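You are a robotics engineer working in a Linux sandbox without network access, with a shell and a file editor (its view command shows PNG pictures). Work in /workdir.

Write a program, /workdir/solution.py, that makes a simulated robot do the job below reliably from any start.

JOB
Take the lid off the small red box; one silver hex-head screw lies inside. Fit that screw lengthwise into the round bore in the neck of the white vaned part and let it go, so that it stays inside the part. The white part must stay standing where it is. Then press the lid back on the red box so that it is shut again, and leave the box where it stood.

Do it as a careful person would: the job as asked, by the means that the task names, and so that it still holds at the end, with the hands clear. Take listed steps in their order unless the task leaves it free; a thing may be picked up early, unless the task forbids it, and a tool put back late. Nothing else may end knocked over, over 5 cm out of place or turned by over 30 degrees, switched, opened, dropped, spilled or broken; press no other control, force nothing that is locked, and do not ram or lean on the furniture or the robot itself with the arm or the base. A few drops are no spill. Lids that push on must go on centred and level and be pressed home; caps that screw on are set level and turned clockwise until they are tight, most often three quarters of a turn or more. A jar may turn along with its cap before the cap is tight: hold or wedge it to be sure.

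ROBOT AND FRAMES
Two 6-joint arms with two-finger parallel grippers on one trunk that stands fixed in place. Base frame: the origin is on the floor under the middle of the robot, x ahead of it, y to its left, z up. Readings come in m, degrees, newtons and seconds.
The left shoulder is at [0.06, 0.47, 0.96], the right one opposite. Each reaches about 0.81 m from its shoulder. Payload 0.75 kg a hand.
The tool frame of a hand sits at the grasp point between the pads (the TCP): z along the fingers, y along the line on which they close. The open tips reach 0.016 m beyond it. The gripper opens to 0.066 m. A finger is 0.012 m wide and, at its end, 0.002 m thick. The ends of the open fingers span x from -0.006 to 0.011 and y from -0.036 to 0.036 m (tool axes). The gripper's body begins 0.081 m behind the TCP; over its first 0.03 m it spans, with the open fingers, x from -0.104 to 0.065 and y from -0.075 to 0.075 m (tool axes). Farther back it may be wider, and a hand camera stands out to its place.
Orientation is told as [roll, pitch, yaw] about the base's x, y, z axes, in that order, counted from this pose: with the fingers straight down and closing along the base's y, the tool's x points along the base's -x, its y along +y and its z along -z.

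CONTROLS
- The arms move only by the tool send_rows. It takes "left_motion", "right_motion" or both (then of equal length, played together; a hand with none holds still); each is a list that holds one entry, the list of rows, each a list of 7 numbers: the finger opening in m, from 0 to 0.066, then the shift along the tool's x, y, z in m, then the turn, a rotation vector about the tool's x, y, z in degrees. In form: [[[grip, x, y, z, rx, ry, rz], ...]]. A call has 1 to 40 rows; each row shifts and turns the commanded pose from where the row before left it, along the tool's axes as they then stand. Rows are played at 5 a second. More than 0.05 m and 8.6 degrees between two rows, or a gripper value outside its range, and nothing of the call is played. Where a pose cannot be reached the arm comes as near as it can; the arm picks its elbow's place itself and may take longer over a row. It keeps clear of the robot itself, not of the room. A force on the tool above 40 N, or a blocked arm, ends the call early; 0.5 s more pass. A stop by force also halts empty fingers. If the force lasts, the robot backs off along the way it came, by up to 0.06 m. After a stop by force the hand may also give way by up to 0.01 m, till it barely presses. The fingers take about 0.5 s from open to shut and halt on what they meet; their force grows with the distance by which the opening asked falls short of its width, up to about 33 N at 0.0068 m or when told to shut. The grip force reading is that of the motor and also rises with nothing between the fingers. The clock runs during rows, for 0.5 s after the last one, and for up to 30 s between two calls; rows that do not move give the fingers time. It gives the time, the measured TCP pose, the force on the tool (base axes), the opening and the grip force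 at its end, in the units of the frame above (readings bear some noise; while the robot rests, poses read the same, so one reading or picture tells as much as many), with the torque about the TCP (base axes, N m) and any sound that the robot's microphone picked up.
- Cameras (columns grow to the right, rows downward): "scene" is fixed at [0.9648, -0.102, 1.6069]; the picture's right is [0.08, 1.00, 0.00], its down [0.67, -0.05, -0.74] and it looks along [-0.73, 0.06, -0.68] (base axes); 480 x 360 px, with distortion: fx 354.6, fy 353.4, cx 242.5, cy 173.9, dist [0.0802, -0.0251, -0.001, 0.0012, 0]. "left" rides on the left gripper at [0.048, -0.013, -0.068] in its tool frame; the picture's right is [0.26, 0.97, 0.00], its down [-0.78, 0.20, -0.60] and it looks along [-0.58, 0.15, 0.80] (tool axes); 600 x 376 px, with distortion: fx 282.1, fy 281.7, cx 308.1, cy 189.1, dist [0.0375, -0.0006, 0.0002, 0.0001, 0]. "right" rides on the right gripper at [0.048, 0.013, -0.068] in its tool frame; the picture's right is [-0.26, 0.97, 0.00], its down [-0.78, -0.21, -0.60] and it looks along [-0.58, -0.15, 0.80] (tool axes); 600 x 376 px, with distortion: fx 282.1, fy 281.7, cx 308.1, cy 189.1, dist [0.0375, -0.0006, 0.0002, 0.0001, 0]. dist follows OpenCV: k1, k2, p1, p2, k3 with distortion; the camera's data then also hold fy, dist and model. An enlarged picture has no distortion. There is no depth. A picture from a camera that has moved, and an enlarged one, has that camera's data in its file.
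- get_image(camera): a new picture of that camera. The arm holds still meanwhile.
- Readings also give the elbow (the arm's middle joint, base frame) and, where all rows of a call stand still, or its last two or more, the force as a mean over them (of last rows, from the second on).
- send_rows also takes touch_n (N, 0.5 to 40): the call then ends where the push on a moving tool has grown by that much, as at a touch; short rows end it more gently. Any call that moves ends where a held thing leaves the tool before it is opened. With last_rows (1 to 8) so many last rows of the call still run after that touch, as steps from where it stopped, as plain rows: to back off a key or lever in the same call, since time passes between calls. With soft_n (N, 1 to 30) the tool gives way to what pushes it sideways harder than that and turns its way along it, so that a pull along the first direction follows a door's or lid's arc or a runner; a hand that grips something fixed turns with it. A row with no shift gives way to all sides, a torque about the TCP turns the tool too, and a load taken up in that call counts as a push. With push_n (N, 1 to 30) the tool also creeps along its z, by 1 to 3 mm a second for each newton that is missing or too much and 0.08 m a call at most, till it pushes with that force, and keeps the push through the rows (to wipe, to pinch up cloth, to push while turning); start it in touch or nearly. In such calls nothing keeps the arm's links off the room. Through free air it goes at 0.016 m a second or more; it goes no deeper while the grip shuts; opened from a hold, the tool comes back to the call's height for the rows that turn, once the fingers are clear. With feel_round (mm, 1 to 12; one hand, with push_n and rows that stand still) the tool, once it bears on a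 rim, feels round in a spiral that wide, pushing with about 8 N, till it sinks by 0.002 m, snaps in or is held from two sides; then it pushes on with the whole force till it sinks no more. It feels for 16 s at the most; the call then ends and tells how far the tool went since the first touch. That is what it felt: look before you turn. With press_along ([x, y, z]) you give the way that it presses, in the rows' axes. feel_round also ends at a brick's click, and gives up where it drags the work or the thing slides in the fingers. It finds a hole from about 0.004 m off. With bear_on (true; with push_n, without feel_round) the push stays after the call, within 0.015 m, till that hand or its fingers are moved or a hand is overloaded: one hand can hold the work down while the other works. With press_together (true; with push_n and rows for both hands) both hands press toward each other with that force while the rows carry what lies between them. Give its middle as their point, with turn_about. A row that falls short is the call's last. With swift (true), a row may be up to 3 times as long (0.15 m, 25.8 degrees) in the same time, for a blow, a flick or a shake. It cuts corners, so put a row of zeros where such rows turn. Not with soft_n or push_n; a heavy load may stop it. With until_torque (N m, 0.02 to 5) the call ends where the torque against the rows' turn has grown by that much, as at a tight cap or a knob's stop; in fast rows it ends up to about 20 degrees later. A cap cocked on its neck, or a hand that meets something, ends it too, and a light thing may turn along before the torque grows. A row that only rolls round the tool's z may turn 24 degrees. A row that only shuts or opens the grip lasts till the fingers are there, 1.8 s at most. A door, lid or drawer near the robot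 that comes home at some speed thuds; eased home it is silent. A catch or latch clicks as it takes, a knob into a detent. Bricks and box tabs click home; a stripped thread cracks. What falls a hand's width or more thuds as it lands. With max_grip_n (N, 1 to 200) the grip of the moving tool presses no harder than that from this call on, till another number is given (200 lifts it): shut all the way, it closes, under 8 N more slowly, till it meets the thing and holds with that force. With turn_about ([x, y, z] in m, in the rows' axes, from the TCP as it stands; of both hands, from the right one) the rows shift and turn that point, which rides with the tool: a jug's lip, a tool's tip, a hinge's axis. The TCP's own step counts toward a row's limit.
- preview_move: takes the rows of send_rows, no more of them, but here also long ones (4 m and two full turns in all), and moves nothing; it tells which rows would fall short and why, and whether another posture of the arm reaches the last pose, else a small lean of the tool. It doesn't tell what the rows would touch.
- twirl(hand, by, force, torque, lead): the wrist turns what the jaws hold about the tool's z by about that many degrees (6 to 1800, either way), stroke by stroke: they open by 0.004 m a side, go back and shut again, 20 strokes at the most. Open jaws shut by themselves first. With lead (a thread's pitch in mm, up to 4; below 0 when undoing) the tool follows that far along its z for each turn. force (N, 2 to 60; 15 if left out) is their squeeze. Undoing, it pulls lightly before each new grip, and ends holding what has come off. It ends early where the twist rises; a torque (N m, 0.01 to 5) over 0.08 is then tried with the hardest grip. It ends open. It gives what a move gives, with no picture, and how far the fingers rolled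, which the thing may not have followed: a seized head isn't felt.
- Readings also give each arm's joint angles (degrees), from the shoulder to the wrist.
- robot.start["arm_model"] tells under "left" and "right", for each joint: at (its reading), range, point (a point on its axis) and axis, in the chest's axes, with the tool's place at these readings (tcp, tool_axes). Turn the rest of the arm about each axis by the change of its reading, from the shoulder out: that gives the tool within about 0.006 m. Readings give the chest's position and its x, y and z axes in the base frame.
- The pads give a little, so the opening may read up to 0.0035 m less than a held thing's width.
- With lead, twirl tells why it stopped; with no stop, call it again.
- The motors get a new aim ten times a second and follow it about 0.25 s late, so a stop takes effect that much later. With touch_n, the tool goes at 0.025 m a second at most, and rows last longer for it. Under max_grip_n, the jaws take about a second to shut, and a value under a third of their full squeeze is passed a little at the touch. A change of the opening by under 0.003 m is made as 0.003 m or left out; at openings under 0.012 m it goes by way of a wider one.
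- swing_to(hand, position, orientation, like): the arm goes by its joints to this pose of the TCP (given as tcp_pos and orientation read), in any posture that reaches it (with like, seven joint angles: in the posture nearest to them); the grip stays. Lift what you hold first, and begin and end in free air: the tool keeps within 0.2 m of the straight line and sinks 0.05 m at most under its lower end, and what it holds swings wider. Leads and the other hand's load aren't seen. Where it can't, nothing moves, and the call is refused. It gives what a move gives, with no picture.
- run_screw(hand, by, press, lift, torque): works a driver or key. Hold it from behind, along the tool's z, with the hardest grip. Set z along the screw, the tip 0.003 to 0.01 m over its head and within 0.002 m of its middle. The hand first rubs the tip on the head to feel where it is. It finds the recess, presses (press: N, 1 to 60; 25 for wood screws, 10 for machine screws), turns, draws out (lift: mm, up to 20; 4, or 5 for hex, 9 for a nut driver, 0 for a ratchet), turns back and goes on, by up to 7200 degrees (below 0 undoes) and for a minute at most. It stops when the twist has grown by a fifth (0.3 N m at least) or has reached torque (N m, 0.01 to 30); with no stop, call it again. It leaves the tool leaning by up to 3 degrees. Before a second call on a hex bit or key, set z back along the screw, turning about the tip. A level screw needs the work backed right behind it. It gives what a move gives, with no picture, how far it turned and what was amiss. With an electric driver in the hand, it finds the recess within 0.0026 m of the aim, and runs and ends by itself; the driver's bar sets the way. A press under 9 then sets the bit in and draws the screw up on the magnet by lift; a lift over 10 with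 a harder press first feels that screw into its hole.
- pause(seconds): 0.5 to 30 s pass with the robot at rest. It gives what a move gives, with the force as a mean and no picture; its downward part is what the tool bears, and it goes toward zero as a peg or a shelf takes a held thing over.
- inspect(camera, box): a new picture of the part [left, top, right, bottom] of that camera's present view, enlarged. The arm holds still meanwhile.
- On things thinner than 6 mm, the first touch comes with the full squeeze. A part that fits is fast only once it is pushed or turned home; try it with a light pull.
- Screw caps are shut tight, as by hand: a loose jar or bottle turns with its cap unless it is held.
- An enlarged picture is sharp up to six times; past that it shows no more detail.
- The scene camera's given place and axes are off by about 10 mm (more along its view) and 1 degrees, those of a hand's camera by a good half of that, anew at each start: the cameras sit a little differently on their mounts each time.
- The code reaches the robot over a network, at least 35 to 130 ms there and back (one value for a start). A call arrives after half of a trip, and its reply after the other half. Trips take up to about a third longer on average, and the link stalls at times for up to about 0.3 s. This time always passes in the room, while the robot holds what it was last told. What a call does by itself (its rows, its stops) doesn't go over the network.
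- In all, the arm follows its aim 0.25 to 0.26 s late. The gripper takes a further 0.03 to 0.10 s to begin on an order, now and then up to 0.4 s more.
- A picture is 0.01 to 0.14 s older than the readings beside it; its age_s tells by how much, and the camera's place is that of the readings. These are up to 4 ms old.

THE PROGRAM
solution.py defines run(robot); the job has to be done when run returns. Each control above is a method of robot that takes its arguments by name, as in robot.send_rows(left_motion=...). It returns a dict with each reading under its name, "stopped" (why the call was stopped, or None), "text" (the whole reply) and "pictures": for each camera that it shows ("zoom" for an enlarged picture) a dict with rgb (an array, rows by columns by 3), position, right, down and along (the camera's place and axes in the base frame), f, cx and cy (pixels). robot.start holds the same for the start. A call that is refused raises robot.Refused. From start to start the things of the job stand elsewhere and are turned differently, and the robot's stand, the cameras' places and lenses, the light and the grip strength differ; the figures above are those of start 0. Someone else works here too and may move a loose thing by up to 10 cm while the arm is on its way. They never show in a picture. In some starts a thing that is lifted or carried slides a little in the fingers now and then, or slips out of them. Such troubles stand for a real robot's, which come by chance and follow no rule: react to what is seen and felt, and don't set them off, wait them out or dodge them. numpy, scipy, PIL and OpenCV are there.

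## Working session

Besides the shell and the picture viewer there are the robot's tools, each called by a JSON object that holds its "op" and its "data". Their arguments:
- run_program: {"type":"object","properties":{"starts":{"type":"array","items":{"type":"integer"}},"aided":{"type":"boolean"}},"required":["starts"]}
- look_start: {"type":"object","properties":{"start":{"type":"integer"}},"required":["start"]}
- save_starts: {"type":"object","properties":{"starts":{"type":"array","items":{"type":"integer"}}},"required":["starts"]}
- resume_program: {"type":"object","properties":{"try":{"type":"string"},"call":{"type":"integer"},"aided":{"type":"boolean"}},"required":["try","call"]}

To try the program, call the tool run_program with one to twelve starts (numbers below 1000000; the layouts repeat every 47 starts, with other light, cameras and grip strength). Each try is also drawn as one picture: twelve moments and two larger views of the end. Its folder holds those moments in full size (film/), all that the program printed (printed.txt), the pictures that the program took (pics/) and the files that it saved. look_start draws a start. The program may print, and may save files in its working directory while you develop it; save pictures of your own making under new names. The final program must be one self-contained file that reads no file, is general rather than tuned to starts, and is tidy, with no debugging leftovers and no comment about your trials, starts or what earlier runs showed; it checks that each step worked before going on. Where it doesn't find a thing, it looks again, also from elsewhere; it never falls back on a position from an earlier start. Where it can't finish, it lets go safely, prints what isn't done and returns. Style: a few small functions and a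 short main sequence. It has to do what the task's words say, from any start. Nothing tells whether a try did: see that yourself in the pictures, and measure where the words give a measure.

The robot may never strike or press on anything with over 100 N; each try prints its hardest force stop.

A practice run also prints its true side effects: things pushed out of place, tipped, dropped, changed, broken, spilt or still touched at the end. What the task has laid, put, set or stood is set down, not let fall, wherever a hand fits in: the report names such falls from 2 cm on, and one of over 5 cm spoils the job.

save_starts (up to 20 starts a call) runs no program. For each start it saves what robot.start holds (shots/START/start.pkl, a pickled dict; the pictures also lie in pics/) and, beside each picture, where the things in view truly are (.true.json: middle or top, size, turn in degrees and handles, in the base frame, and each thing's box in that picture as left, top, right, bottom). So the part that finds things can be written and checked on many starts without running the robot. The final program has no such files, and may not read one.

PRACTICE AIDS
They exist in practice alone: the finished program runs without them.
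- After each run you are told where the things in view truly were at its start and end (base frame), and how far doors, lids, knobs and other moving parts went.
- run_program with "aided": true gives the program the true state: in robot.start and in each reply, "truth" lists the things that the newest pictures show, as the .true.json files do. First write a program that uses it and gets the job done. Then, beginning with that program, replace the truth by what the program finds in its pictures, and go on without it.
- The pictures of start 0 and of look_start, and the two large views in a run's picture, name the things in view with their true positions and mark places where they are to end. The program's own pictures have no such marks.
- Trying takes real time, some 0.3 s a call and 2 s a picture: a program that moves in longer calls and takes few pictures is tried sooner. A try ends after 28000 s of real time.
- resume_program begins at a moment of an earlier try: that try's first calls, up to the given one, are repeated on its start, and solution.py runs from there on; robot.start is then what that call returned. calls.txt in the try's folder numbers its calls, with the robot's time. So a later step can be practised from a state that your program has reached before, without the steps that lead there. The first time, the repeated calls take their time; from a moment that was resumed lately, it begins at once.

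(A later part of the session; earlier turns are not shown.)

```bash
cd /workdir && cat dev/src/b_see.py
```

```text
# ---------------------------------------------------------------- the red box and its lid

def slab(half_x, half_y, radius, heights):
    """The corners of an upright block with rounded vertical edges."""
    angles = np.linspace(0, np.pi / 2, 4)
    corner = np.c_[half_x + radius * (np.cos(angles) - 1), half_y + radius * (np.sin(angles) - 1)]
    return np.array([[sx * x, sy * y, z] for (x, y), sx, sy, z in product(corner, (1, -1), (1, -1), heights)])


OPEN_BOX = [np.vstack([slab(*BOX[:2] - inset, 0.008 - inset, [z]) for inset, z in
                       ((0.0011, 0.0015), (0, 0.009), (0, BOX[2] - 0.0022), (0.0022, BOX[2]))])]
LOOSE_LID = [slab(*LID[:2], 0.0016, (0, LID[2])), slab(*HANDLE[:2], 0.002, (LID[2], HANDLE[2] - 0.0005))]
SHUT_BOX = OPEN_BOX + [part + BOX[2] * Z for part in LOOSE_LID]


def redness(view):
    """How red each pixel is once the colour cast is taken out, and the mask of the red ones."""
    rgb = cv2.GaussianBlur(view.rgb, (0, 0), 0.7)
    plain = rgb[(rgb.max(2) < 1.7 * rgb.min(2)) & (rgb[..., 1] > 25)]
    if len(plain) > 500:
        rgb = rgb / np.median(plain / plain[:, 1:2], axis=0)
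    red = rgb[..., 0] - rgb[..., 1]
    mask = (red > 0.36 * rgb[..., 0]) & (red > 14) & (rgb[..., 0] > 1.15 * rgb[..., 2])
    return red, cv2.morphologyEx(mask.astype(np.uint8), cv2.MORPH_OPEN, np.ones((3, 3), np.uint8))


def red_patches(view, hidden=()):
    """Each sizeable red patch: its convex hull, and those points of its outline that are true edges."""
    (red, mask), clear, patches = redness(view), view.clear(hidden), []
    for contour in cv2.findContours(mask * clear, cv2.RETR_EXTERNAL, cv2.CHAIN_APPROX_NONE)[0]:
        if cv2.contourArea(contour) < 400:
            continue
        hull, pixels = cv2.convexHull(contour), contour[:, 0].astype(float)
        normals = -normals_of(np.roll(pixels, -3, 0) - np.roll(pixels, 3, 0))
        probes = pixels[:, None] + normals[:, None] * np.arange(-3, 3.1, 0.25)[:, None]
        levels = sample(red, probes)
        inside = np.clip((levels - levels[:, -1:]) / (levels[:, :1] - levels[:, -1:] + 1e-6), 0, 1).mean(1)
        edge = pixels + normals * (6.25 * inside - 2.58)[:, None]
        dent = np.array([cv2.pointPolygonTest(hull, tuple(p), True) for p in pixels])
        good = (levels[:, 0] - levels[:, -1] > 14) & (sample(clear, probes[:, -1], 0) > 0) & (dent < 2)
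        if good.sum() > 30:
            patches.append((hull[:, 0], edge[good][::1 + good.sum() // 150]))
    return patches


def outline_misses(view, camera, pixels, shape):
    """Signed distances in pixels from the red silhouette of a shape, seen from a camera pose in its frame."""
    def misses(part):
        corners = view.project(part, camera)
        hull = corners[cv2.convexHull(corners.astype(np.float32), returnPoints=False)[:, 0]]
        normals = normals_of(np.roll(hull, -1, 0) - hull)
        return (pixels @ normals.T - (hull * normals).sum(1)).max(1)

    return np.min([misses(part) for part in shape], 0)


def robust_fit(misses, x, spread, scales):
    first = x
    for scale in scales:
        x = least_squares(lambda y: np.r_[misses(y), scale * np.tanh((y - first) / spread / 3) * 3], x,
                          loss="cauchy", f_scale=scale, x_scale=spread, max_nfev=20).x
    return x


def fit_red(sightings, shape, pose):
    """Fit the place of a red thing together with the joint errors of the arms that saw it.
    Gives its pose, those errors, and by how many pixels the worst of the outlines misses."""
    hands = list(dict.fromkeys(view.hand for view, _ in sightings))
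    errors = lambda x: dict(zip(hands, x[3:].reshape(-1, 6)))
    place = lambda x: standing(*x[:3], pose[2, 3])

    def misses(x):
        return [outline_misses(view, inv(place(x)) @ view.hand.fk(view.q + errors(x)[view.hand]) @ view.hand.camera,
                               pixels, shape) for view, pixels in sightings]

    x = robust_fit(lambda x: np.concatenate(misses(x)), np.r_[pose[:2, 3], yaw_of(pose), np.ravel([h.usual_error for h in hands])],
                   np.r_[0.03, 0.03, 15, [0.02] * 6 * len(hands)], (20, 5, 2, 0.7))
    return place(x), errors(x), max(np.percentile(np.abs(m), 70) for m in misses(x))


def recognise(view, shape, near=None, hidden=()):
    """The pose, joint errors and edge points of the red patch that has this shape; None if there is none."""
    corners, fits = np.vstack(shape), []
    for hull, pixels in red_patches(view, hidden):
        middle = view.onto([(hull.min(0) + hull.max(0)) / 2], TABLE + corners[:, 2].mean())[0]
        if norm(middle - (view.pose if near is None else near)[:3, 3]) > (0.8 if near is None else 0.16):
            continue
        guesses = [standing(*middle[:2], yaw + (0 if near is None else yaw_of(near))) for yaw in (0, 60, -60)]
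        for guess in guesses if near is None else [near] + guesses:
            pose, errors, miss = fit_red([(view, pixels)], shape, guess)
            seen = view.project(apply(pose, corners), view.hand.fk(view.q + errors[view.hand]) @ view.hand.camera)
            share = cv2.contourArea(hull) / cv2.contourArea(cv2.convexHull(seen.astype(np.float32)))
            if miss < 1.2 and 0.6 < share < 1.15 and np.abs(errors[view.hand] - view.hand.usual_error).max() < 0.12:
                fits.append((miss, pose, errors[view.hand], pixels))
                if miss < 0.5:
                    break
    return min(fits, key=lambda fit: fit[0])[1:] if fits else None


def fit_held_lid(view, expected):
    """The lid's pose in the frame of the hand that holds it."""
    patches = red_patches(view)
    if not patches:
        raise Trouble("the lid is not in the hand")
    pixels = max(patches, key=lambda patch: cv2.contourArea(patch[0]))[1]
    grasp = frame(position=HANDLE[2] / 2 * Z)
    place = lambda x: expected @ grasp @ frame(cv2.Rodrigues(x[3:])[0], x[:3]) @ inv(grasp)
    misses = lambda x: outline_misses(view, inv(place(x)) @ view.hand.camera, pixels, LOOSE_LID[:1])
    x = robust_fit(misses, np.zeros(6), np.array([0.004, 0.003, 0.004, 0.04, 0.08, 0.08]), (20, 5, 2, 0.7))
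    note("held lid", x[:3] * 1e3, np.degrees(x[3:]), np.percentile(np.abs(misses(x)), [50, 70, 90]))  # dbg
    if np.median(np.abs(misses(x))) > 1.5:
        raise Trouble("the lid is not in the hand")
    return place(x)


def fit_lid_on_rim(view, box, hidden):
    """How the loose lid on the rim is shifted and turned against the box; None if the view does not tell."""
    camera = lambda x: frame(cv2.Rodrigues(x[6:])[0], x[3:6]) @ inv(box) @ view.pose
    shape = lambda x: OPEN_BOX + [apply(standing(*x[:3], BOX[2]), part) for part in LOOSE_LID]
    for _, pixels in red_patches(view, hidden):
        misses = lambda x: outline_misses(view, camera(x), pixels, shape(x))
        x = robust_fit(misses, np.zeros(9), np.array([0.005, 0.005, 1, 0.02, 0.02, 0.002, 0.005, 0.005, 0.1]), (20, 5, 2, 0.7))
        note("   rim", x[:2] * 1e3, round(x[2], 1), x[3:6] * 1e3, np.degrees(x[6:]), len(pixels), np.percentile(np.abs(misses(x)), [50, 80, 90]), true_offset(box))  # dbg
        if len(pixels) > 70 and np.percentile(np.abs(misses(x)), 80) < 1 and norm(x[3:6]) < 0.04:
            return standing(*x[:3], 0)
    return None


def head_sign(view, screw):
    """How much more the edges of a head stand out beside a streak at its +y end than at its -y end."""
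    tint = np.log(cv2.GaussianBlur(view.rgb, (0, 0), 1) + 12)
    tint -= 0.6 * tint.mean(2, keepdims=True)
    middle, axis = apply(screw, HEAD / 2 * Z), screw[:3, 1]
    across = np.cross(axis, view.pose[:3, 3] - middle)
    flanks = middle + np.outer(np.outer([1, -1], np.linspace(0.0065, 0.0105, 5)), across / norm(across))

    def edges(end):
        pixels = view.project(flanks + end * np.arange(0.014, 0.037, 0.001)[:, None, None] * axis)
        levels = np.array([sample(tint[..., colour], pixels) for colour in range(3)])
        return norm(levels[:, 2:] - levels[:, :-2])

    return edges(1) - edges(-1)


def find_screw(view, floor, mask):
    """The pose of the bright, screw-sized streak within a mask, lying at this height; its head is toward +y."""
    light = cv2.GaussianBlur(view.rgb.min(2), (0, 0), 0.8)
    ground = cv2.morphologyEx(cv2.GaussianBlur(light, (0, 0), 1.5), cv2.MORPH_OPEN, np.ones((17, 17)))
    bright = ((light > 1.25 * ground + 22) & mask).astype(np.uint8)
    count, labels = cv2.connectedComponents(cv2.morphologyEx(bright, cv2.MORPH_CLOSE, np.ones((4, 4))))
    found = []
    for pixels in (np.argwhere(labels == label)[:, ::-1] for label in np.flatnonzero(np.bincount(labels.ravel()) > 80)[1:]):
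        points = view.onto(pixels, floor + HEAD / 2)[:, :2]
        axes = np.linalg.svd(points - points.mean(0), full_matrices=False)[2]
        along, across = axes @ points.T
        (low, high), breadth = np.percentile(along, [0.5, 99.5]), np.ptp(np.percentile(across, [10, 90]))
        note("   streak", round(high - low, 4), round(breadth, 4), len(points))  # dbg
        if 0.042 < high - low < 0.068 and 0.0025 < breadth < 0.012:
            yaw = np.degrees(np.arctan2(-axes[0, 0], axes[0, 1]))
            at = lambda middle, yaw: standing(*np.array([middle, np.median(across)]) @ axes, yaw, floor)
            sign = head_sign(view, at((low + high) / 2, yaw))
            screw = at(low + 0.028, yaw) if sign > 0 else at(high - 0.028, yaw + 180)
            note("   head", round(sign, 2))  # dbg
            if sample(mask, view.project(apply(screw, [[0, y, HEAD / 2] for y in (-0.031, 0.026)])), 0).all():
                found.append((light[pixels[:, 1], pixels[:, 0]].sum(), screw))
    return max(found, key=lambda item: item[0])[1] if found else None


# ---------------------------------------------------------------- the white part and the bench

def circle(radius, z, count=36):
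    angles = np.linspace(0, 2 * np.pi, count, endpoint=False)
    return np.c_[radius * np.cos(angles), radius * np.sin(angles), np.full(count, z)]


def grid(low, high, gap):
    xs, ys = np.meshgrid(np.arange(low[0], high[0], gap), np.arange(low[1], high[1], gap), indexing="ij")
    return np.dstack([xs, ys, np.zeros_like(xs)])


def spot_mouth(view, around, span, hidden):
    """The likeliest place of the white part's mouth in a view, and how well it stands out there."""
    places, clear = grid(around[:2] - span, around[:2] + span, 0.003).reshape(-1, 1, 3), view.clear(hidden)
    places = places[sample(clear, view.project(places[:, 0] + PART_TOP * Z), 0) > 0]
    if len(places) == 0:
        return around, 0
    light = np.log(cv2.GaussianBlur(view.rgb.min(2), (0, 0), 1.2) + 15)
    light = np.where(clear, light - np.median(light[clear]), 0)
    ring = lambda image, radius, z: sample(image, view.project(places + circle(radius, z, 16)))
    rim = ring(light, (NECK + BORE) / 2, PART_TOP)
    edges = sum(np.minimum(rim - ring(light, radius, PART_TOP), 0.4).mean(1) for radius in (BORE - 0.005, NECK + 0.005))
    foot = np.median(ring(light, 0.035, TABLE + 0.075) + 1 - ring(clear, 0.035, TABLE + 0.075), 1)
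    score = edges * np.maximum(np.minimum(np.median(rim, 1), foot + 0.4), 0)
    return places[score.argmax(), 0] + PART_TOP * Z, score.max()


def find_mouth(view, around, span, hidden=()):
    """The middle of the bore's mouth, from the two edges of its bright rim; None if it does not show."""
    def contour(x):
        pixels = [view.project(x + circle(radius, 0, 60)) for radius in (BORE, NECK)]
        normals = [side * normals_of(np.roll(p, -1, 0) - np.roll(p, 1, 0)) for p, side in zip(pixels, (-1, 1))]
        return np.vstack(pixels), np.vstack(normals)

    mouth, score = spot_mouth(view, around, span, hidden)
    if score < 0.15:
        span < 0.2 and note("   no mouth", round(score, 2))  # dbg
        return None
    mouth, share = fit_edges(view.grey, view.clear(hidden), contour, mouth, np.array([0.02, 0.02, 0.008]))
    note("   mouth", mouth * 1e3, round(score, 2), round(share, 2))  # dbg
    return mouth if share > 0.36 and abs(mouth[2] - PART_TOP) < 0.025 else None


def mouth_is_clear(view, mouth):
    """Whether a view shows next to no sharp edges within the bore's mouth."""
    points = grid((-BORE, -BORE), (BORE, BORE), 0.001).reshape(-1, 3)
    pixels = view.project(mouth + points[norm(points, axis=1) < BORE - 0.004])
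    edges = np.hypot(*np.gradient(np.log(view.grey + 20))) * view.clear()
    note("   clutter", [int((sample(edges, pixels) > t).sum()) for t in (0.03, 0.05, 0.08, 0.12)])  # dbg
    return (sample(edges, pixels) > 0.08).sum() < 50


CELL = 0.005
BENCH = grid((0.1, -0.6), (0.8, 0.65), CELL) + TABLE * Z


def bare_bench(view, seeds, box):
    """Which cells of BENCH a view shows as the smooth surface that runs round the seed points, or as the box."""
    soft = cv2.GaussianBlur(np.log(view.grey + 20), (0, 0), 1.2)
    smooth = (np.hypot(*np.gradient(soft)) < 0.012) & view.clear()
    labels = cv2.connectedComponents(cv2.erode(smooth.astype(np.uint8), np.ones((3, 3))))[1]
    votes = np.bincount(sample(labels, view.project(seeds), 0).astype(int))
    bench = np.isin(labels, [label for label in np.flatnonzero(votes >= 6) if label]) | view.covered(box) & view.clear()
    return sample(cv2.dilate(bench.astype(np.uint8), np.ones((7, 7))), view.project(BENCH), 0) > 0


def map_bench(views, box, mouth):
    """Two maps of distances: to whatever is not bare bench, and to the large unknown things that stand on it."""
    seeds = np.vstack([box[:3, 3] + circle(0.08, 0), [p for p in circle(0.07, TABLE) + mouth * [1, 1, 0] if p[0] > mouth[0]]])
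    bare = np.any([bare_bench(view, seeds, apply(box, np.vstack(SHUT_BOX))) for view in views], 0)
    wider_than = lambda mask, size: cv2.morphologyEx(mask.astype(np.uint8), cv2.MORPH_OPEN, cv2.getStructuringElement(
        cv2.MORPH_ELLIPSE, (int(size / CELL),) * 2)) > 0
    taken = wider_than(~bare, 0.016)
    tall = wider_than(taken & (np.cumsum(bare, 0) > 4) & (norm(BENCH[..., :2] - mouth[:2], axis=2) > 0.08), 0.056)
    return [CELL * distance_transform_edt(~mask) for mask in (taken, tall)]


def overview(picture):
    """The brightness of the scene camera's picture over the cells of BENCH, at the height of the white part's vanes."""
    K = np.array([[picture["f"], 0, picture["cx"]], [0, picture.get("fy", picture["f"]), picture["cy"]], [0, 0, 1]])
    points = apply(inv(camera_pose(picture)), BENCH.reshape(-1, 3) + 0.08 * Z)
    pixels = cv2.projectPoints(points, np.zeros(3), np.zeros(3), K, np.array(picture.get("dist", [0.0] * 5)))[0]
    return sample(cv2.GaussianBlur(picture["rgb"].min(2), (0, 0), 1), pixels.reshape(*BENCH.shape[:2], 2))


def lookup(distances, points):
    return map_coordinates(distances, ((points[:, :2] - BENCH[0, 0, :2]) / CELL).T, order=0, mode="nearest")


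# ---------------------------------------------------------------- calibration

FINGER_EDGES = np.array([[[17.5, 22.35, -30], [7.98, 2.14, 17.19]], [[7.98, -0.07, 17.19], [-1.85, -0.07, 17.19]],
                         [[-1.85, -0.07, 17.19], [-22.52, 5.62, -40]]]) / 1000


def calibrate_camera(hand, views):
    """Find how the camera really sits on the hand, from the silhouette of the open fingers."""
    view, grey = views[0], np.max([v.grey for v in views], 0)
    points, ahead = [], []
    for side, ((a, b), count) in product((1, -1), zip(FINGER_EDGES + Y * OPEN / 2, (20, 6, 20))):
        line = np.linspace(a, b, count + 2)[1:-1] * [1, side, 1]
        points += list(line)
        ahead += list(line - side * 0.01 * (b - a) * [1, side, 1])
    camera = lambda x: shifted(hand.mount, x[:3]) @ frame(cv2.Rodrigues(x[3:])[0])

    def contour(x):
        pixels = view.project(points, camera(x))
        return pixels, normals_of(view.project(ahead, camera(x)) - pixels)

    grid = np.array(list(product(np.arange(-0.018, 0.0181, 0.0015), repeat=3)))
    pixels, normals = view.project(points - grid[:, None], hand.mount), contour(np.zeros(6))[1]
    soft = cv2.GaussianBlur(np.log(grey + 10), (0, 0), 1.5)
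    rise = np.clip(sample(soft, pixels + 2 * normals) - sample(soft, pixels - 2 * normals), -0.1, 0.4)
    x, share = fit_edges(grey, view.valid, contour, np.r_[grid[rise.mean(1).argmax()], 0, 0, 0], np.repeat([0.005, 0.006], 3))
    if share < 0.4:
        raise Trouble(f"the {hand.name} camera does not show its fingers")
    hand.camera = camera(x)
```

```bash
cd /workdir && cat dev/src/c_room.py dev/src/d_plan.py
```

```text
# ---------------------------------------------------------------- keeping clear

def shell(low, high, gap=0.012):
    """Points over the faces of a block."""
    axes = [np.linspace(a, b, int((b - a) / gap) + 2) for a, b in zip(low, high)]
    points = np.array(list(product(*axes)))
    return points[(np.isclose(points, low) | np.isclose(points, high)).any(1)]


def finger_points(width, sides=(1, -1)):
    z, knots = np.arange(0.016, -0.076, -0.005), [-0.075, -0.047, -0.03, -0.01, 0.016]
    xs = [np.interp(z, knots, v) for v in ([-0.02, -0.03, -0.021, -0.012, -0.003], [0.02, 0.03, 0.021, 0.014, 0.008])]
    ys = [np.interp(z, knots, v) + width / 2 for v in ([0.007, 0.006, 0.004, 0.002, 0], [0.027, 0.027, 0.022, 0.013, 0.002])]
    return np.vstack([np.c_[x, side * y, z] for x, y, side in product(xs, ys, sides)])


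GRIPPER = np.vstack([shell([-0.02, -0.075, -0.098], [0.02, 0.075, -0.075]),
                     shell([-0.105, -0.025, -0.137], [-0.058, 0.025, -0.093]),
                     shell([0.042, -0.03, -0.092], [0.065, 0.03, -0.062]),
                     shell([-0.038, -0.033, -0.23], [0.033, 0.033, -0.09], 0.018)])


FIXTURES = np.array([[[0.51, 0.12, 1.17], [9, 9, 9]],       # blocks of the room to keep out of: the scanner's leads,
                     [[0.57, 0.02, 1.05], [9, 9, 9]],       # the scanner,
                     [[0.42, -9, 0], [9, -0.40, 9]],        # the side wall of the booth,
                     [[-9, -9, 0], [0.2, 9, 0.83]]])        # and the robot's own stand
LID_BLOCK = np.array([LID[0], LID[1], HANDLE[2]])
POINTS = {"lid": shell(LID * [-1, -1, 0], LID, 0.02), None: np.zeros((0, 3)),
          "screw": shell([-HEAD / 2, -SCREW / 2, 0.002], [HEAD / 2, SCREW / 2, HEAD], 0.02)}
FOREARM = np.array([[radius * c, radius * s, along] for radius, (c, s, _), along in product([0.04], circle(1, 0, 8), np.arange(0, 0.25, 0.03))])


@cache
def tool_points(width):
    return np.vstack([finger_points(width), GRIPPER])


def body(hand, q, width=None):
    """Points over an arm from the forearm to the fingertips."""
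    points, axes = hand.pivots(q)
    across = np.cross(axes[2], axes[3])
    forearm = frame(np.c_[axes[2], across, axes[3] * np.sign(axes[3] @ (points[2] - points[4]))], points[4])
    return np.vstack([apply(hand.fk(q), tool_points(hand.grip if width is None else width)), apply(forearm, FOREARM)])


def outside(excess):
    """Signed distance from a solid, given how far each point lies beyond each of its faces."""
    return norm(np.maximum(excess, 0), axis=1) + np.minimum(excess.max(1), 0)


def from_block(points, pose, size):
    p = apply(inv(pose), points)
    return outside(np.c_[np.abs(p[:, :2]) - size[:2], p[:, 2] - size[2], -p[:, 2]]).min()


def from_part(points, mouth):
    """Clearance from the white part: a wide foot and a narrow neck."""
    return min(outside(np.c_[norm(points[:, :2] - mouth[:2], axis=1) - radius, points[:, 2] - mouth[2] + below]).min()
               for radius, below in ((0.05, 0.09), (NECK + 0.003, 0)))


class Cell:
    """The two hands, and what is known of the things on the bench."""

    def __init__(self, robot):
        self.robot, self.hands = robot, [Hand(name, robot.start, self.call) for name in ("left", "right")]
        self.box = self.lid = self.mouth = self.home = self.free = self.tall = None
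        self.shut, self.fitted, self.stirred, self.caution = True, False, False, 1
        self.brightest, self.dice = overview(robot.start["pictures"]["scene"]), np.random.default_rng(0)

    def call(self, control, **arguments):
        """Use one of the robot's controls; keep the readings, and note when the lid is heard to pop or snap."""
        try:
            reply = getattr(self.robot, control)(**arguments)
        except self.robot.Refused as refusal:
            raise Trouble(refusal) from None
        for hand in self.hands:
            if f"{hand.name}_tcp_pos" in reply:
                hand.read(reply)
        for sound in re.findall(r"pop|snap", "".join(re.findall(r"heard:.*", reply["text"]))):
            self.shut = sound == "snap"
        return reply

    def glance(self):
        """Whether the scene camera shows something white round the white part where it has never shown any."""
        light = overview(self.call("get_image", camera="scene")["pictures"]["scene"])
        near = norm(BENCH[..., :2] - self.mouth[:2], axis=2) < 0.16
        fresh = near & (light > 1.4 * self.brightest + 10) & (light > 0.6 * np.percentile(self.brightest[near], 98))
        self.brightest = np.maximum(self.brightest, light)
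        fresh.sum() > 3 and note("    glance", fresh.sum(), state()[-32:])  # dbg
        return fresh.sum() > 30

    def holding(self, thing):
        return next((hand for hand in self.hands if hand.thing == thing), None)

    @property
    def covered(self):
        """Whether the lid is on the box, be it shut or loose."""
        return self.shut or (self.lid is None and self.holding("lid") is None)

    def nearest_first(self, pose):
        return sorted(self.hands, key=lambda hand: norm(hand.points[1] - pose[:3, 3]))

    def other(self, hand):
        return self.hands[hand is self.hands[0]]

    def beside(self, hand, q=None):
        """A function that gives the clearance of points from the other arm, as it stands or at a posture."""
        other = self.other(hand)
        tree = cKDTree(body(other, other.angles if q is None else q))
        return lambda points: tree.query(points, distance_upper_bound=0.06)[0].min() - 0.008

    def gap(self, points):
        """Clearance from the bench, the things that stand on it (but for the red ones) and what hangs over it."""
        above = points[:, 2] - PART_TOP
        gaps = [(points[:, 2] - TABLE).min() + 0.008] + [np.maximum(low - points, points - high).max(1).min() for low, high in FIXTURES]
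        if self.tall is None:
            return min(*gaps, above.min())
        return min(*gaps, np.maximum(lookup(self.tall, points), above).min(), from_part(points, self.mouth))

    def red_gap(self, points):
        blocks = (self.box, LID_BLOCK + BOX[2] * Z if self.covered else BOX), (self.lid, LID_BLOCK)
        return min([from_block(points, pose, size) for pose, size in blocks if pose is not None], default=1)

    def room_for(self, points, margin, part_margin):
        """Whether the bench is bare under these points."""
        return lookup(self.free, points).min() > margin and from_part(points, self.mouth) > part_margin

    def posture(self, hand, pose, width, margin=0.015, tips=True, beside=None):
        """Joint angles for a pose, if it is in reach with a bent wrist and clear of things; else None."""
        margin *= self.caution
        q = hand.posture(pose) if hand.reaches(pose) and self.gap(apply(pose, GRIPPER[::3])) > margin else None
        if q is None or abs(q[4]) < 0.25:
            return None
        points = body(hand, q, width)
        points = points if tips else points[norm(points - pose[:3, 3], axis=1) > 0.045]
        return q if min(self.gap(points), (beside or self.beside(hand))(points)) > margin else None


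def home(hand):
    return frame(DOWN, (0.27, 0.36 * hand.side, 1.12))


def route(start, goal, free, dice, low, high):
    """Postures that lead from start to goal in straight, free pieces; sought at random between low and high."""
    clear = lambda a, b: all(map(free, joint_steps(a, b, 0.07)))
    nearest = lambda ways, q: min(ways, key=lambda way: norm(way[-1] - q))
    trees, out, back = ([[start]], [[goal]]), [start], [goal]
    for attempt in range(800):
        if out and clear(out[-1], back[-1]):
            way, postures = out + back[::-1], [start]
            while len(way) > 1:
                way = way[next(i for i in range(len(way) - 1, 0, -1) if i == 1 or clear(way[0], way[i])):]
                postures.append(way[0])
            return postures[1:]
        side, lure, out = attempt % 2, dice.uniform(low, high), None
        way = nearest(trees[side], lure)
        q = way[-1] + (lure - way[-1]) * min(1, dice.uniform(0.2, 0.9) / norm(lure - way[-1]))
        if clear(way[-1], q):
            trees[side].append(way + [q])
            out, back = (nearest(tree, q) for tree in trees)
    return None


def way_to(cell, hand, goal):
    """The postures by which a hand gets to a posture without meeting anything; None if there are none."""
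    if goal is None:
        return None
    beside = cell.beside(hand)

    def gap(q):
        points = np.vstack([body(hand, q), apply(hand.fk(q), hand.load)])
        return min(cell.gap(points), cell.red_gap(points), beside(points))

    ends = [(hand.angles, gap(hand.angles)), (goal, max(gap(goal), 0.004))]
    free = lambda q: gap(q) > min(0.026, *(room - 0.003 + 0.025 * norm(q - end) for end, room in ends))
    span = np.array([hand.angles, goal, hand.posture(home(hand))])
    return route(hand.angles, goal, free, cell.dice, np.maximum(span.min(0) - 0.35, hand.limits[:, 0] + 0.15),
                 np.minimum(span.max(0) + 0.25, hand.limits[:, 1] - 0.15))


def follow(cell, hand, way):
    """Swing along a way; low beside the white part go by short stages, and see after each that it has not been moved."""
    path = [q for a, b in zip([hand.angles] + way, way) for q in joint_steps(a, b, 0.12)]
    while path:
        start, count = apply(hand.pose, GRIPPER), 1
        for q in path[1:]:
            points = np.vstack([body(hand, q), apply(hand.fk(q), hand.load)])
            low, step = points[points[:, 2] < PART_TOP + 0.025], apply(hand.fk(q), GRIPPER) - start
            if cell.mouth is not None and len(low) and step[:, 2].min() < 0.01 and norm(step, axis=1).max() > 0.045 and from_part(low, cell.mouth) < 0.11:
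                break
            count += 1
        hand.swing(path[:count])
        path = path[count:]
        if path and cell.glance():
            cell.stirred = True
            raise Trouble("something has moved beside the white part")


def travel(cell, hand, pose):
    way = way_to(cell, hand, hand.posture(pose))
    if way is None:
        raise Trouble(f"the {hand.name} hand has no clear way")
    len(way) > 1 and note("    route", hand.name, len(way))  # dbg
    follow(cell, hand, way)


def park(cell, hand):
    hand.error = hand.usual_error
    if distance(hand.pose, home(hand)) > 0.04:
        travel(cell, hand, home(hand))
    hand.jaws(hand.grip if hand.thing else OPEN)


def view_pose(hand, rotation, target, length, laden=False):
    """The pose from which the camera sees a target at this distance: between the open fingers, or past a load."""
    ray = turn(X, 15 * hand.side) @ turn(Y, -14) @ Z if laden else turn(Y, -21) @ Z
    return frame(rotation, target - rotation @ (hand.camera[:3, 3] * [1, laden, 1] + length * ray))


def outlooks(cell, hand, target, lengths, height=TABLE):
    """Clear postures that keep the hand above a height and show a target, each with the camera's place."""
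    found = []
    for azimuth, lean, roll in product((-30, 0, 30), (0, 20, 40, 55), (-50, 0, 50, -130, 130)):
        for length in lengths:
            pose = view_pose(hand, pointing(hand.azimuth(target) + azimuth, lean, roll), target, length, bool(hand.thing))
            if hand.reaches(pose) and apply(pose, np.vstack([TIP, GRIPPER]))[:, 2].min() > height + 0.03:
                q = cell.posture(hand, pose, hand.grip, 0.03)
                if q is not None and cell.red_gap(body(hand, q)) > 0.03:
                    found.append((q, (pose @ hand.camera)[:3, 3]))
                    break
    return found

# ---------------------------------------------------------------- choosing poses

def first(items):
    return next((item for item in items if item is not None), None)


def planned(cell, plan, complaint):
    """What plan() finds once the empty hands are parked, if need be with narrower margins."""
    for hand in sorted(cell.hands, key=lambda hand: -hand.pose[2, 3]):
        if hand.thing is None:
            park(cell, hand)
    if cell.stirred:
        find_part(cell, first(hand for hand in cell.hands if hand.thing is None), overhead(cell.mouth))
    for cell.caution in (1, 0.6, 0.3):
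        found = plan()
        cell.caution < 1 and note("    caution", cell.caution, complaint)  # dbg
        cell.caution = 1
        if found is not None:
            return found
    raise Trouble(complaint)


def lid_on(box):
    return shifted(box, BOX[2] * Z)


def handle_grips(cell, hands, *lids):
    """The hands, with grips in the lid's frame, that can pinch its handle at all these poses; the most upright first."""
    for lean, hand, roll in product((0, 12, -12, 24, -24, 34, -34), hands, (0, 180)):
        rotation = pointing(0, lean, roll)
        grip = tip_at(rotation, 0.0135 * Z + 0.008 * rotation[:, 2])
        if all(handle_posture(cell, hand, lid, grip) is not None for lid in lids):
            yield hand, grip


def carrier(cell, *lids):
    return first(handle_grips(cell, cell.nearest_first(lids[0]), *lids))


def handle_posture(cell, hand, lid, grip):
    """The posture for a grip on the handle, if the lid can also be looked at from just behind it."""
    pose = lid @ grip
    if cell.posture(hand, view_pose(hand, pose[:3, :3], lid[:3, 3] + 0.01 * Z * np.sign(TABLE + 0.02 - lid[2, 3]), 0.17), OPEN) is None:
        return None
    return cell.posture(hand, pose, OPEN, tips=False)


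def wall_push(cell, hand, box, beside):
    """A pose in the box's frame that sets the lower fingertip on an end wall under the lid, and the wall's inward normal."""
    for (lean, roll), skew, end, side in product(((70, 90), (66, 68), (62, 45)), (0, 15, -15, 28, -28), (1, -1), (1, -1)):
        rotation, inward = pointing(-90 * end + skew, lean, side * roll), -end * Y
        lower_finger = -np.sign(rotation[2, 1]) * NARROW / 2 * rotation[:, 1]
        push = tip_at(rotation, -inward * (BOX[1] + 0.003) + 0.04 * Z - lower_finger)
        poses = [box @ shifted(push, -0.012 * inward), view_pose(hand, (box @ push)[:3, :3], apply(box, 0.035 * Z), 0.22), box @ push]
        if hand.reaches(poses[2], 0.56) and all(cell.posture(hand, pose, width, 0.014, False, beside) is not None
                                                 for pose, width in zip(poses, (NARROW, OPEN, NARROW))):
            return push, inward
    return None


def wall_gap(points):
    """How far points in the box's frame keep inside its walls."""
    low = points[points[:, 2] < BOX[2] + 0.002]
    return (BOX[:2] - WALL - np.abs(low[:, :2])).min()


def screw_grips(screw, box):
    """Ways to pinch a lying screw near its tip, as tool poses in its frame; the best first."""
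    ways = []
    for along, lean, roll in product((-0.015, -0.008), (0, 8, -8, 16, -16, 24, -24), (0, 180)):
        centred = 0 if box is None else np.degrees(np.arctan(apply(inv(screw) @ box, along * Y)[0] / 0.05))
        for side in np.linspace(centred, 0, int(abs(centred) / 4) + 1):
            rotation = turn(Y, side) @ pointing(90, lean, roll)
            grip = tip_at(rotation, along * Y + (0.0085 + 0.002 * abs(side) / 20) * Z + 0.0075 * rotation[:, 2])
            gap = 1 if box is None else wall_gap(apply(inv(box) @ screw @ grip, finger_points(PINCH)))
            if gap > -0.005:
                ways.append((min(gap, 0.002) - 0.3 * along - 0.00002 * abs(lean - 8), grip))
    return [grip for _, grip in sorted(ways, key=lambda way: -way[0])]


def insertion(cell, hand, grip):
    """A tool pose, counted from the mouth, that holds a screw so gripped head first in the bore; else None."""
    at = lambda pose: shifted(pose, cell.mouth)
    for depth, tilt, skew in product((0.028, 0.02, 0.012), (0, 8, 16), (20, -20, 40, -40, 0, 60, -60, 80, -80)):
        upright = frame(turn(X, tilt - 90), (SCREW / 2 - depth) * Z) @ shifted(grip, -HEAD / 2 * Z)
        heading = np.degrees(np.arctan2(upright[1, 2], upright[0, 2]))
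        pose = frame(turn(Z, hand.azimuth(cell.mouth) + skew - heading)) @ upright
        poses = [at(shifted(pose, (depth + 0.015) * Z)), mouth_view(hand, pose, cell.mouth)]
        if (pose[2, 2] < 0.01 and all(map(hand.reaches, poses)) and cell.posture(hand, at(pose), NARROW, 0.005) is not None
                and all(cell.posture(hand, p, PINCH) is not None for p in poses)):
            return pose
    return None


def mouth_view(hand, pose, mouth):
    """The pose, turned like the given one or tipped down from it, from which the mouth is looked at."""
    across = np.cross(Z, pose[:3, 2])
    rotation = turn(across / norm(across), max(lean_of(pose) - (68 if pose[2, 0] > 0 else 35), 0)) @ pose[:3, :3]
    return view_pose(hand, rotation, mouth, 0.18, True)


def screw_plan(cell, screw, box, onward=True):
    """A hand and a grip with which it can take the screw and, if so asked, put it into the bore; else None."""
    for grip, hand in product(screw_grips(screw, box), cell.nearest_first(screw)):
        pose = screw @ grip
        target = screw[:3, 3] if box is None else apply(box, 0.035 * Z)
        poses = [backed(pose, 0.06), view_pose(hand, pose[:3, :3], target, 0.17)]
        if (all(map(hand.reaches, poses)) and cell.posture(hand, pose, PINCH, 0.012, tips=False) is not None
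                and all(cell.posture(hand, p, OPEN) is not None for p in poses)
                and (not onward or insertion(cell, hand, grip) is not None)):
            return hand, grip
    return None


def shutting_plan(cell):
    """A hand and a grip that bring the lid from the bench onto the box, and the lid's pose as that grip counts it."""
    lid = aligned(cell.lid, cell.box)
    return first((hand, grip, pose) for hand, grip in handle_grips(cell, cell.nearest_first(cell.box), lid_on(cell.box))
                 for pose in (lid, lid @ frame(turn(Z, 180))) if handle_posture(cell, hand, pose, grip) is not None)


def can_go_on(cell, lifter, grip, box):
    """Whether, with the box at this pose, the lid can be laid aside and the screw be brought to the bore."""
    return (first(bare_spots(cell, lifter, grip, box, 0.03 * cell.caution, 0.18 / cell.caution)) is not None
            and all(screw_plan(cell, box @ frame(position=(x, 0.012, FLOOR)), box) for x in (-0.012, 0.012)))


def opening_plan(cell, box):
    """For the box at this pose: the hand that takes the handle, its grip, and the other hand's push on the wall."""
    for lifter, grip in handle_grips(cell, cell.nearest_first(box), lid_on(box)):
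        if lean_of(grip) > 13 / cell.caution:
            break
        holder = cell.other(lifter)
        push = wall_push(cell, holder, box, cell.beside(holder, lifter.posture(lid_on(box) @ grip)))
        if push and all(can_go_on(cell, lifter, grip, box @ frame(position=shove * push[1])) for shove in (0, 0.018)):
            return lifter, grip, *push
    return None


def places_round(pose, gap, yaws):
    """Poses on the bench, in the order of how far they are shifted and turned from this one."""
    shifts = np.arange(-0.24, 0.241, gap)
    moves = sorted(product(shifts, shifts, yaws), key=lambda move: np.hypot(*move[:2]) + abs(move[2]) / 700)
    return (standing(pose[0, 3] + dx, pose[1, 3] + dy, yaw_of(pose) + yaw) for dx, dy, yaw in moves)


def can_carry(cell, place):
    """Whether one hand can carry the box straight to a place, over bare bench."""
    return (all(cell.room_for(apply(pose, POINTS["lid"]), 0.004, 0.008) for pose in steps(cell.box, place, 0.03, 30)[::-1])
            and carrier(cell, lid_on(place), lid_on(cell.box)))


def working_place(cell):
    """The nearest place to which the box can be carried so that both hands can work on it."""
    places = places_round(cell.box, 0.03, (0, 20, -20, 40, -40, 60, -60, 80, -80))
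    return first(place for place in places if can_carry(cell, place) and opening_plan(cell, place))


def bare_spots(cell, hand, grip, box, margin, within):
    """Places so near the box, and by a margin off the white part, on which this hand can lay what it holds."""
    for spot in places_round(box, 0.02, (0, 30, -30, 60, -60, 90, -90)):
        points = apply(spot, POINTS[hand.thing or "lid"])
        if (distance(spot, box) < within and hand.reaches(backed(spot @ grip, 0.07))
                and cell.room_for(points, 0.008 * cell.caution, margin) and from_block(points, box, BOX) > 0.01 + 0.02 * cell.caution
                and (cell.lid is None or from_block(points, cell.lid, LID_BLOCK) > 0.01)
                and from_block(apply(spot @ grip, finger_points(OPEN)), box, BOX) > 0.01 + 0.012 * cell.caution):
            q = handle_posture(cell, hand, spot, grip)
            if q is not None and from_part(body(hand, q), cell.mouth) > margin:
                yield spot


def resting_places(cell, hand):
    """Where to lay what a hand holds; first the places from which a hand can best go on with it."""
    box = aligned(cell.box, hand.pose @ hand.hold)
    onward = list(handle_grips(cell, cell.nearest_first(box), lid_on(box)))
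    for margin, within in (0.11, 0.2), (0.06, 0.2), (0.015, 0.2), (0.015, 1):
        spots = list(islice(bare_spots(cell, hand, inv(hand.hold), box, margin, within), 300))
        if hand.thing == "lid":
            yield from (spot for (taker, grip), spot in product(onward, spots) if handle_posture(cell, taker, spot, grip) is not None)
        else:
            yield from (spot for spot in spots if screw_plan(cell, spot, None))
    yield from spots
```

```bash
cd /workdir && cat dev/src/e_look.py
```

```text
# ---------------------------------------------------------------- looking for things

SWEEPS = ((0, 0.06), (0, 0.0), (15, 0.03))    # lean of the hand, and where a row of views begins


def views_from(cell, hand, postures):
    """A view from each of these postures to which there is a way."""
    for posture in postures:
        way = way_to(cell, hand, posture)
        if way:
            follow(cell, hand, way)
            yield hand.look()


def sweep(cell, hand, lean, start):
    """Views of the bench from a row of places above it."""
    places = [(0.28, y * hand.side, 1.09) for y in start + 0.13 * np.arange(3)]
    views = list(views_from(cell, hand, [hand.posture(frame(pointing(0, lean), place)) for place in places]))
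    park(cell, hand)
    return views


def spread_out(choices, count):
    """So many of the outlooks, as unlike each other as can be."""
    chosen = sorted(choices, key=lambda choice: norm(choice[0][[3, 5]]))[:1]
    while chosen and len(chosen) < min(count, len(choices)):
        chosen.append(max(choices, key=lambda c: min(norm((c[0] - d[0]) * [2, 2, 2, 1, 1, 0.5]) for d in chosen)))
    return [posture for posture, _ in chosen]


def calibrate_arms(cell, box):
    """Find the errors of the joint readings from views of the box; gives the box's pose and the views."""
    sightings = []
    for hand in cell.hands:
        choices = outlooks(cell, hand, apply(box, 0.03 * Z), (0.22, 0.26, 0.3, 0.35, 0.4), PART_TOP)
        for view in views_from(cell, hand, spread_out(choices, 5)):
            found = recognise(view, SHUT_BOX, box)
            sightings += [(view, found[2])] if found else []
        park(cell, hand)
    if min(sum(view.hand is hand for view, _ in sightings) for hand in cell.hands) < 2:
        raise Trouble("a hand does not get a good sight of the box")
    box, errors, miss = fit_red(sightings, SHUT_BOX, box)
    note("calibrated", len(sightings), round(miss, 2), *[np.degrees(e) for e in errors.values()])  # dbg
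    if miss > 5:
        raise Trouble("the views of the box disagree")
    for hand in cell.hands:
        hand.error = hand.usual_error = errors[hand]
    return box, [view for view, _ in sightings]


def survey(cell):
    """Find the box and the white part, calibrate cameras and arms, and map the bench."""
    views, box, cell.mouth = [], None, None
    for hand in cell.hands:
        hand.settle(hand.posture(home(hand)))
    for row in SWEEPS:
        for hand in cell.hands:
            views += sweep(cell, hand, *row)
            calibrate_camera(hand, [view for view in views if view.hand is hand])
        if box is None:
            seen = max(filter(None, (recognise(view, SHUT_BOX) for view in views)), key=lambda found: len(found[2]), default=None)
            box, more = calibrate_arms(cell, seen[0]) if seen else (None, [])
        mouth = None if box is None else first(find_mouth(view, box[:3, 3], 0.45) for view in views[::-1])
        if mouth is not None:
            cell.box, cell.mouth = box, np.r_[mouth[:2], PART_TOP]
            cell.free, cell.tall = map_bench(views + more, box, mouth)
            return
    raise Trouble("the red box and the white part were not both found")


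def search(cell, hand, target, spot, height=PART_TOP, cost=None):
    """What spot() finds in a view: first from outlooks on the target, then from all over the bench."""
    choices, hand.error = outlooks(cell, hand, target, (0.2, 0.25, 0.3, 0.36), height), hand.usual_error
    postures = ([min(choices, key=cost)[0]] if cost and choices else []) + spread_out(choices, 3)
    found = first(map(spot, views_from(cell, hand, postures)))
    if found is not None:
        return found
    park(cell, hand)
    lookers = [h for h in cell.hands if h.pose[2, 3] > PART_TOP]
    return first(spot(view) for row in SWEEPS for looker in lookers for view in sweep(cell, looker, *row))


def in_the_way(cell, hand, name=None):
    """The bodies that may hide a thing from this hand's camera."""
    other, red = cell.other(hand), {"box": (cell.box, OPEN_BOX), "lid": (cell.lid, LOOSE_LID)}
    bodies = [apply(other.pose, points) for points in (finger_points(other.width, [1]), finger_points(other.width, [-1]), GRIPPER)]
    bodies += [apply(pose, np.vstack(shape)) for key, (pose, shape) in red.items() if name not in (None, key) and pose is not None]
    return bodies + [apply(hand.pose, hand.load)]


def find_part(cell, hand, cost):
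    """Look where the white part stands now; gives whether that is elsewhere than before."""
    cell.stirred = False
    mouth = search(cell, hand, cell.mouth, lambda view: find_mouth(view, cell.mouth, 0.14, in_the_way(cell, view.hand)), cost=cost)
    if mouth is None:
        raise Trouble("the white part is not to be seen")
    moved = norm((mouth - cell.mouth)[:2]) > 0.022
    if moved:
        cell.mouth = np.r_[mouth[:2], PART_TOP]
        cell.glance()
    return moved


def check_part(cell, hand, pose, within=0.12):
    """Before a hand takes up a pose near the white part, see that the part still stands where it did."""
    near = hand.posture(pose)
    cost = lambda choice: norm((choice[0] - near) * [2, 2, 2, 1, 1, 0.5]) + 3 * norm((choice[1] - cell.mouth)[:2])
    if near is not None and from_part(body(hand, near), cell.mouth) < within and find_part(cell, hand, cost):
        raise Trouble("the white part has been moved")


def locate(cell, hand, name, rotation, length=0.17):
    """Go close to the box or the lid, turned as the hand will work, and see just where it is from there."""
    known, shape = getattr(cell, name), LOOSE_LID if name == "lid" else SHUT_BOX if cell.covered else OPEN_BOX
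    target, hand.error = apply(known, 0.01 * Z if name == "lid" else 0.035 * Z), hand.usual_error
    spot = lambda view: recognise(view, shape, known, in_the_way(cell, view.hand, name))
    travel(cell, hand, view_pose(hand, rotation, target, length))
    close = spot(hand.look())
    found = close or search(cell, hand, target, spot)
    if found is None:
        raise Trouble(f"the {name} is not to be seen")
    pose = aligned(found[0], known)
    twist = yaw_of(inv(known) @ pose)
    setattr(cell, name, pose)
    note("  located", name, hand.name, (found[0] - known)[:2, 3] * 1e3, round(twist, 1), np.degrees(found[1] - hand.usual_error), off_truth(name, found[0]))  # dbg
    if not close or distance(found[0], known) > 0.035 or abs(twist) > 20:
        raise Trouble(f"the {name} is not where it was")
    hand.error = found[1]


def spot_screw(cell, view):
    """The screw's pose if this view shows it, in the open box or dropped on the bench."""
    found = recognise(view, OPEN_BOX, cell.box, in_the_way(cell, view.hand, "box"))
    if found:
        cell.box, view.hand.error = found[:2]
        inside = [view.covered(apply(cell.box, slab(*BOX[:2] - WALL, 0.003, heights)), 0) for heights in ([BOX[2]], [FLOOR, HEAD])]
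        screw = find_screw(view, TABLE + FLOOR, inside[0] & inside[1] & view.clear())
        if screw is not None:
            return screw
    places = view.onto(np.argwhere(np.ones_like(view.valid))[:, ::-1], TABLE)
    bare = (lookup(cell.free, places) > 0.004) & (norm(places - view.pose[:3, 3], axis=1) < 0.5)
    part = cell.mouth + np.vstack([circle(0.055, -0.16), circle(0.055, -0.085), circle(NECK + 0.005, 0)])
    return find_screw(view, TABLE, bare.reshape(view.valid.shape) & view.clear(in_the_way(cell, view.hand, "lid") + [part]))


def overhead(target):
    """A cost that prefers the outlooks straight above a target."""
    return lambda choice: norm((choice[1] - target) * [1, 1, 0.3])


def oblique(target, dice):
    """A cost that prefers the outlooks that see a target from the side, and not always the same one."""
    return lambda choice: norm((choice[1] - target) * [1, 1, 2.5]) * dice.uniform(1, 1.2)


def see_mouth(cell, hand, pose):
    """A close view of the bore's mouth, from behind a pose for putting the screw in, and the mouth's place in it."""
    travel(cell, hand, mouth_view(hand, pose, cell.mouth))
    view = hand.look()
    return view, find_mouth(view, cell.mouth, 0.03, in_the_way(cell, hand))
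```

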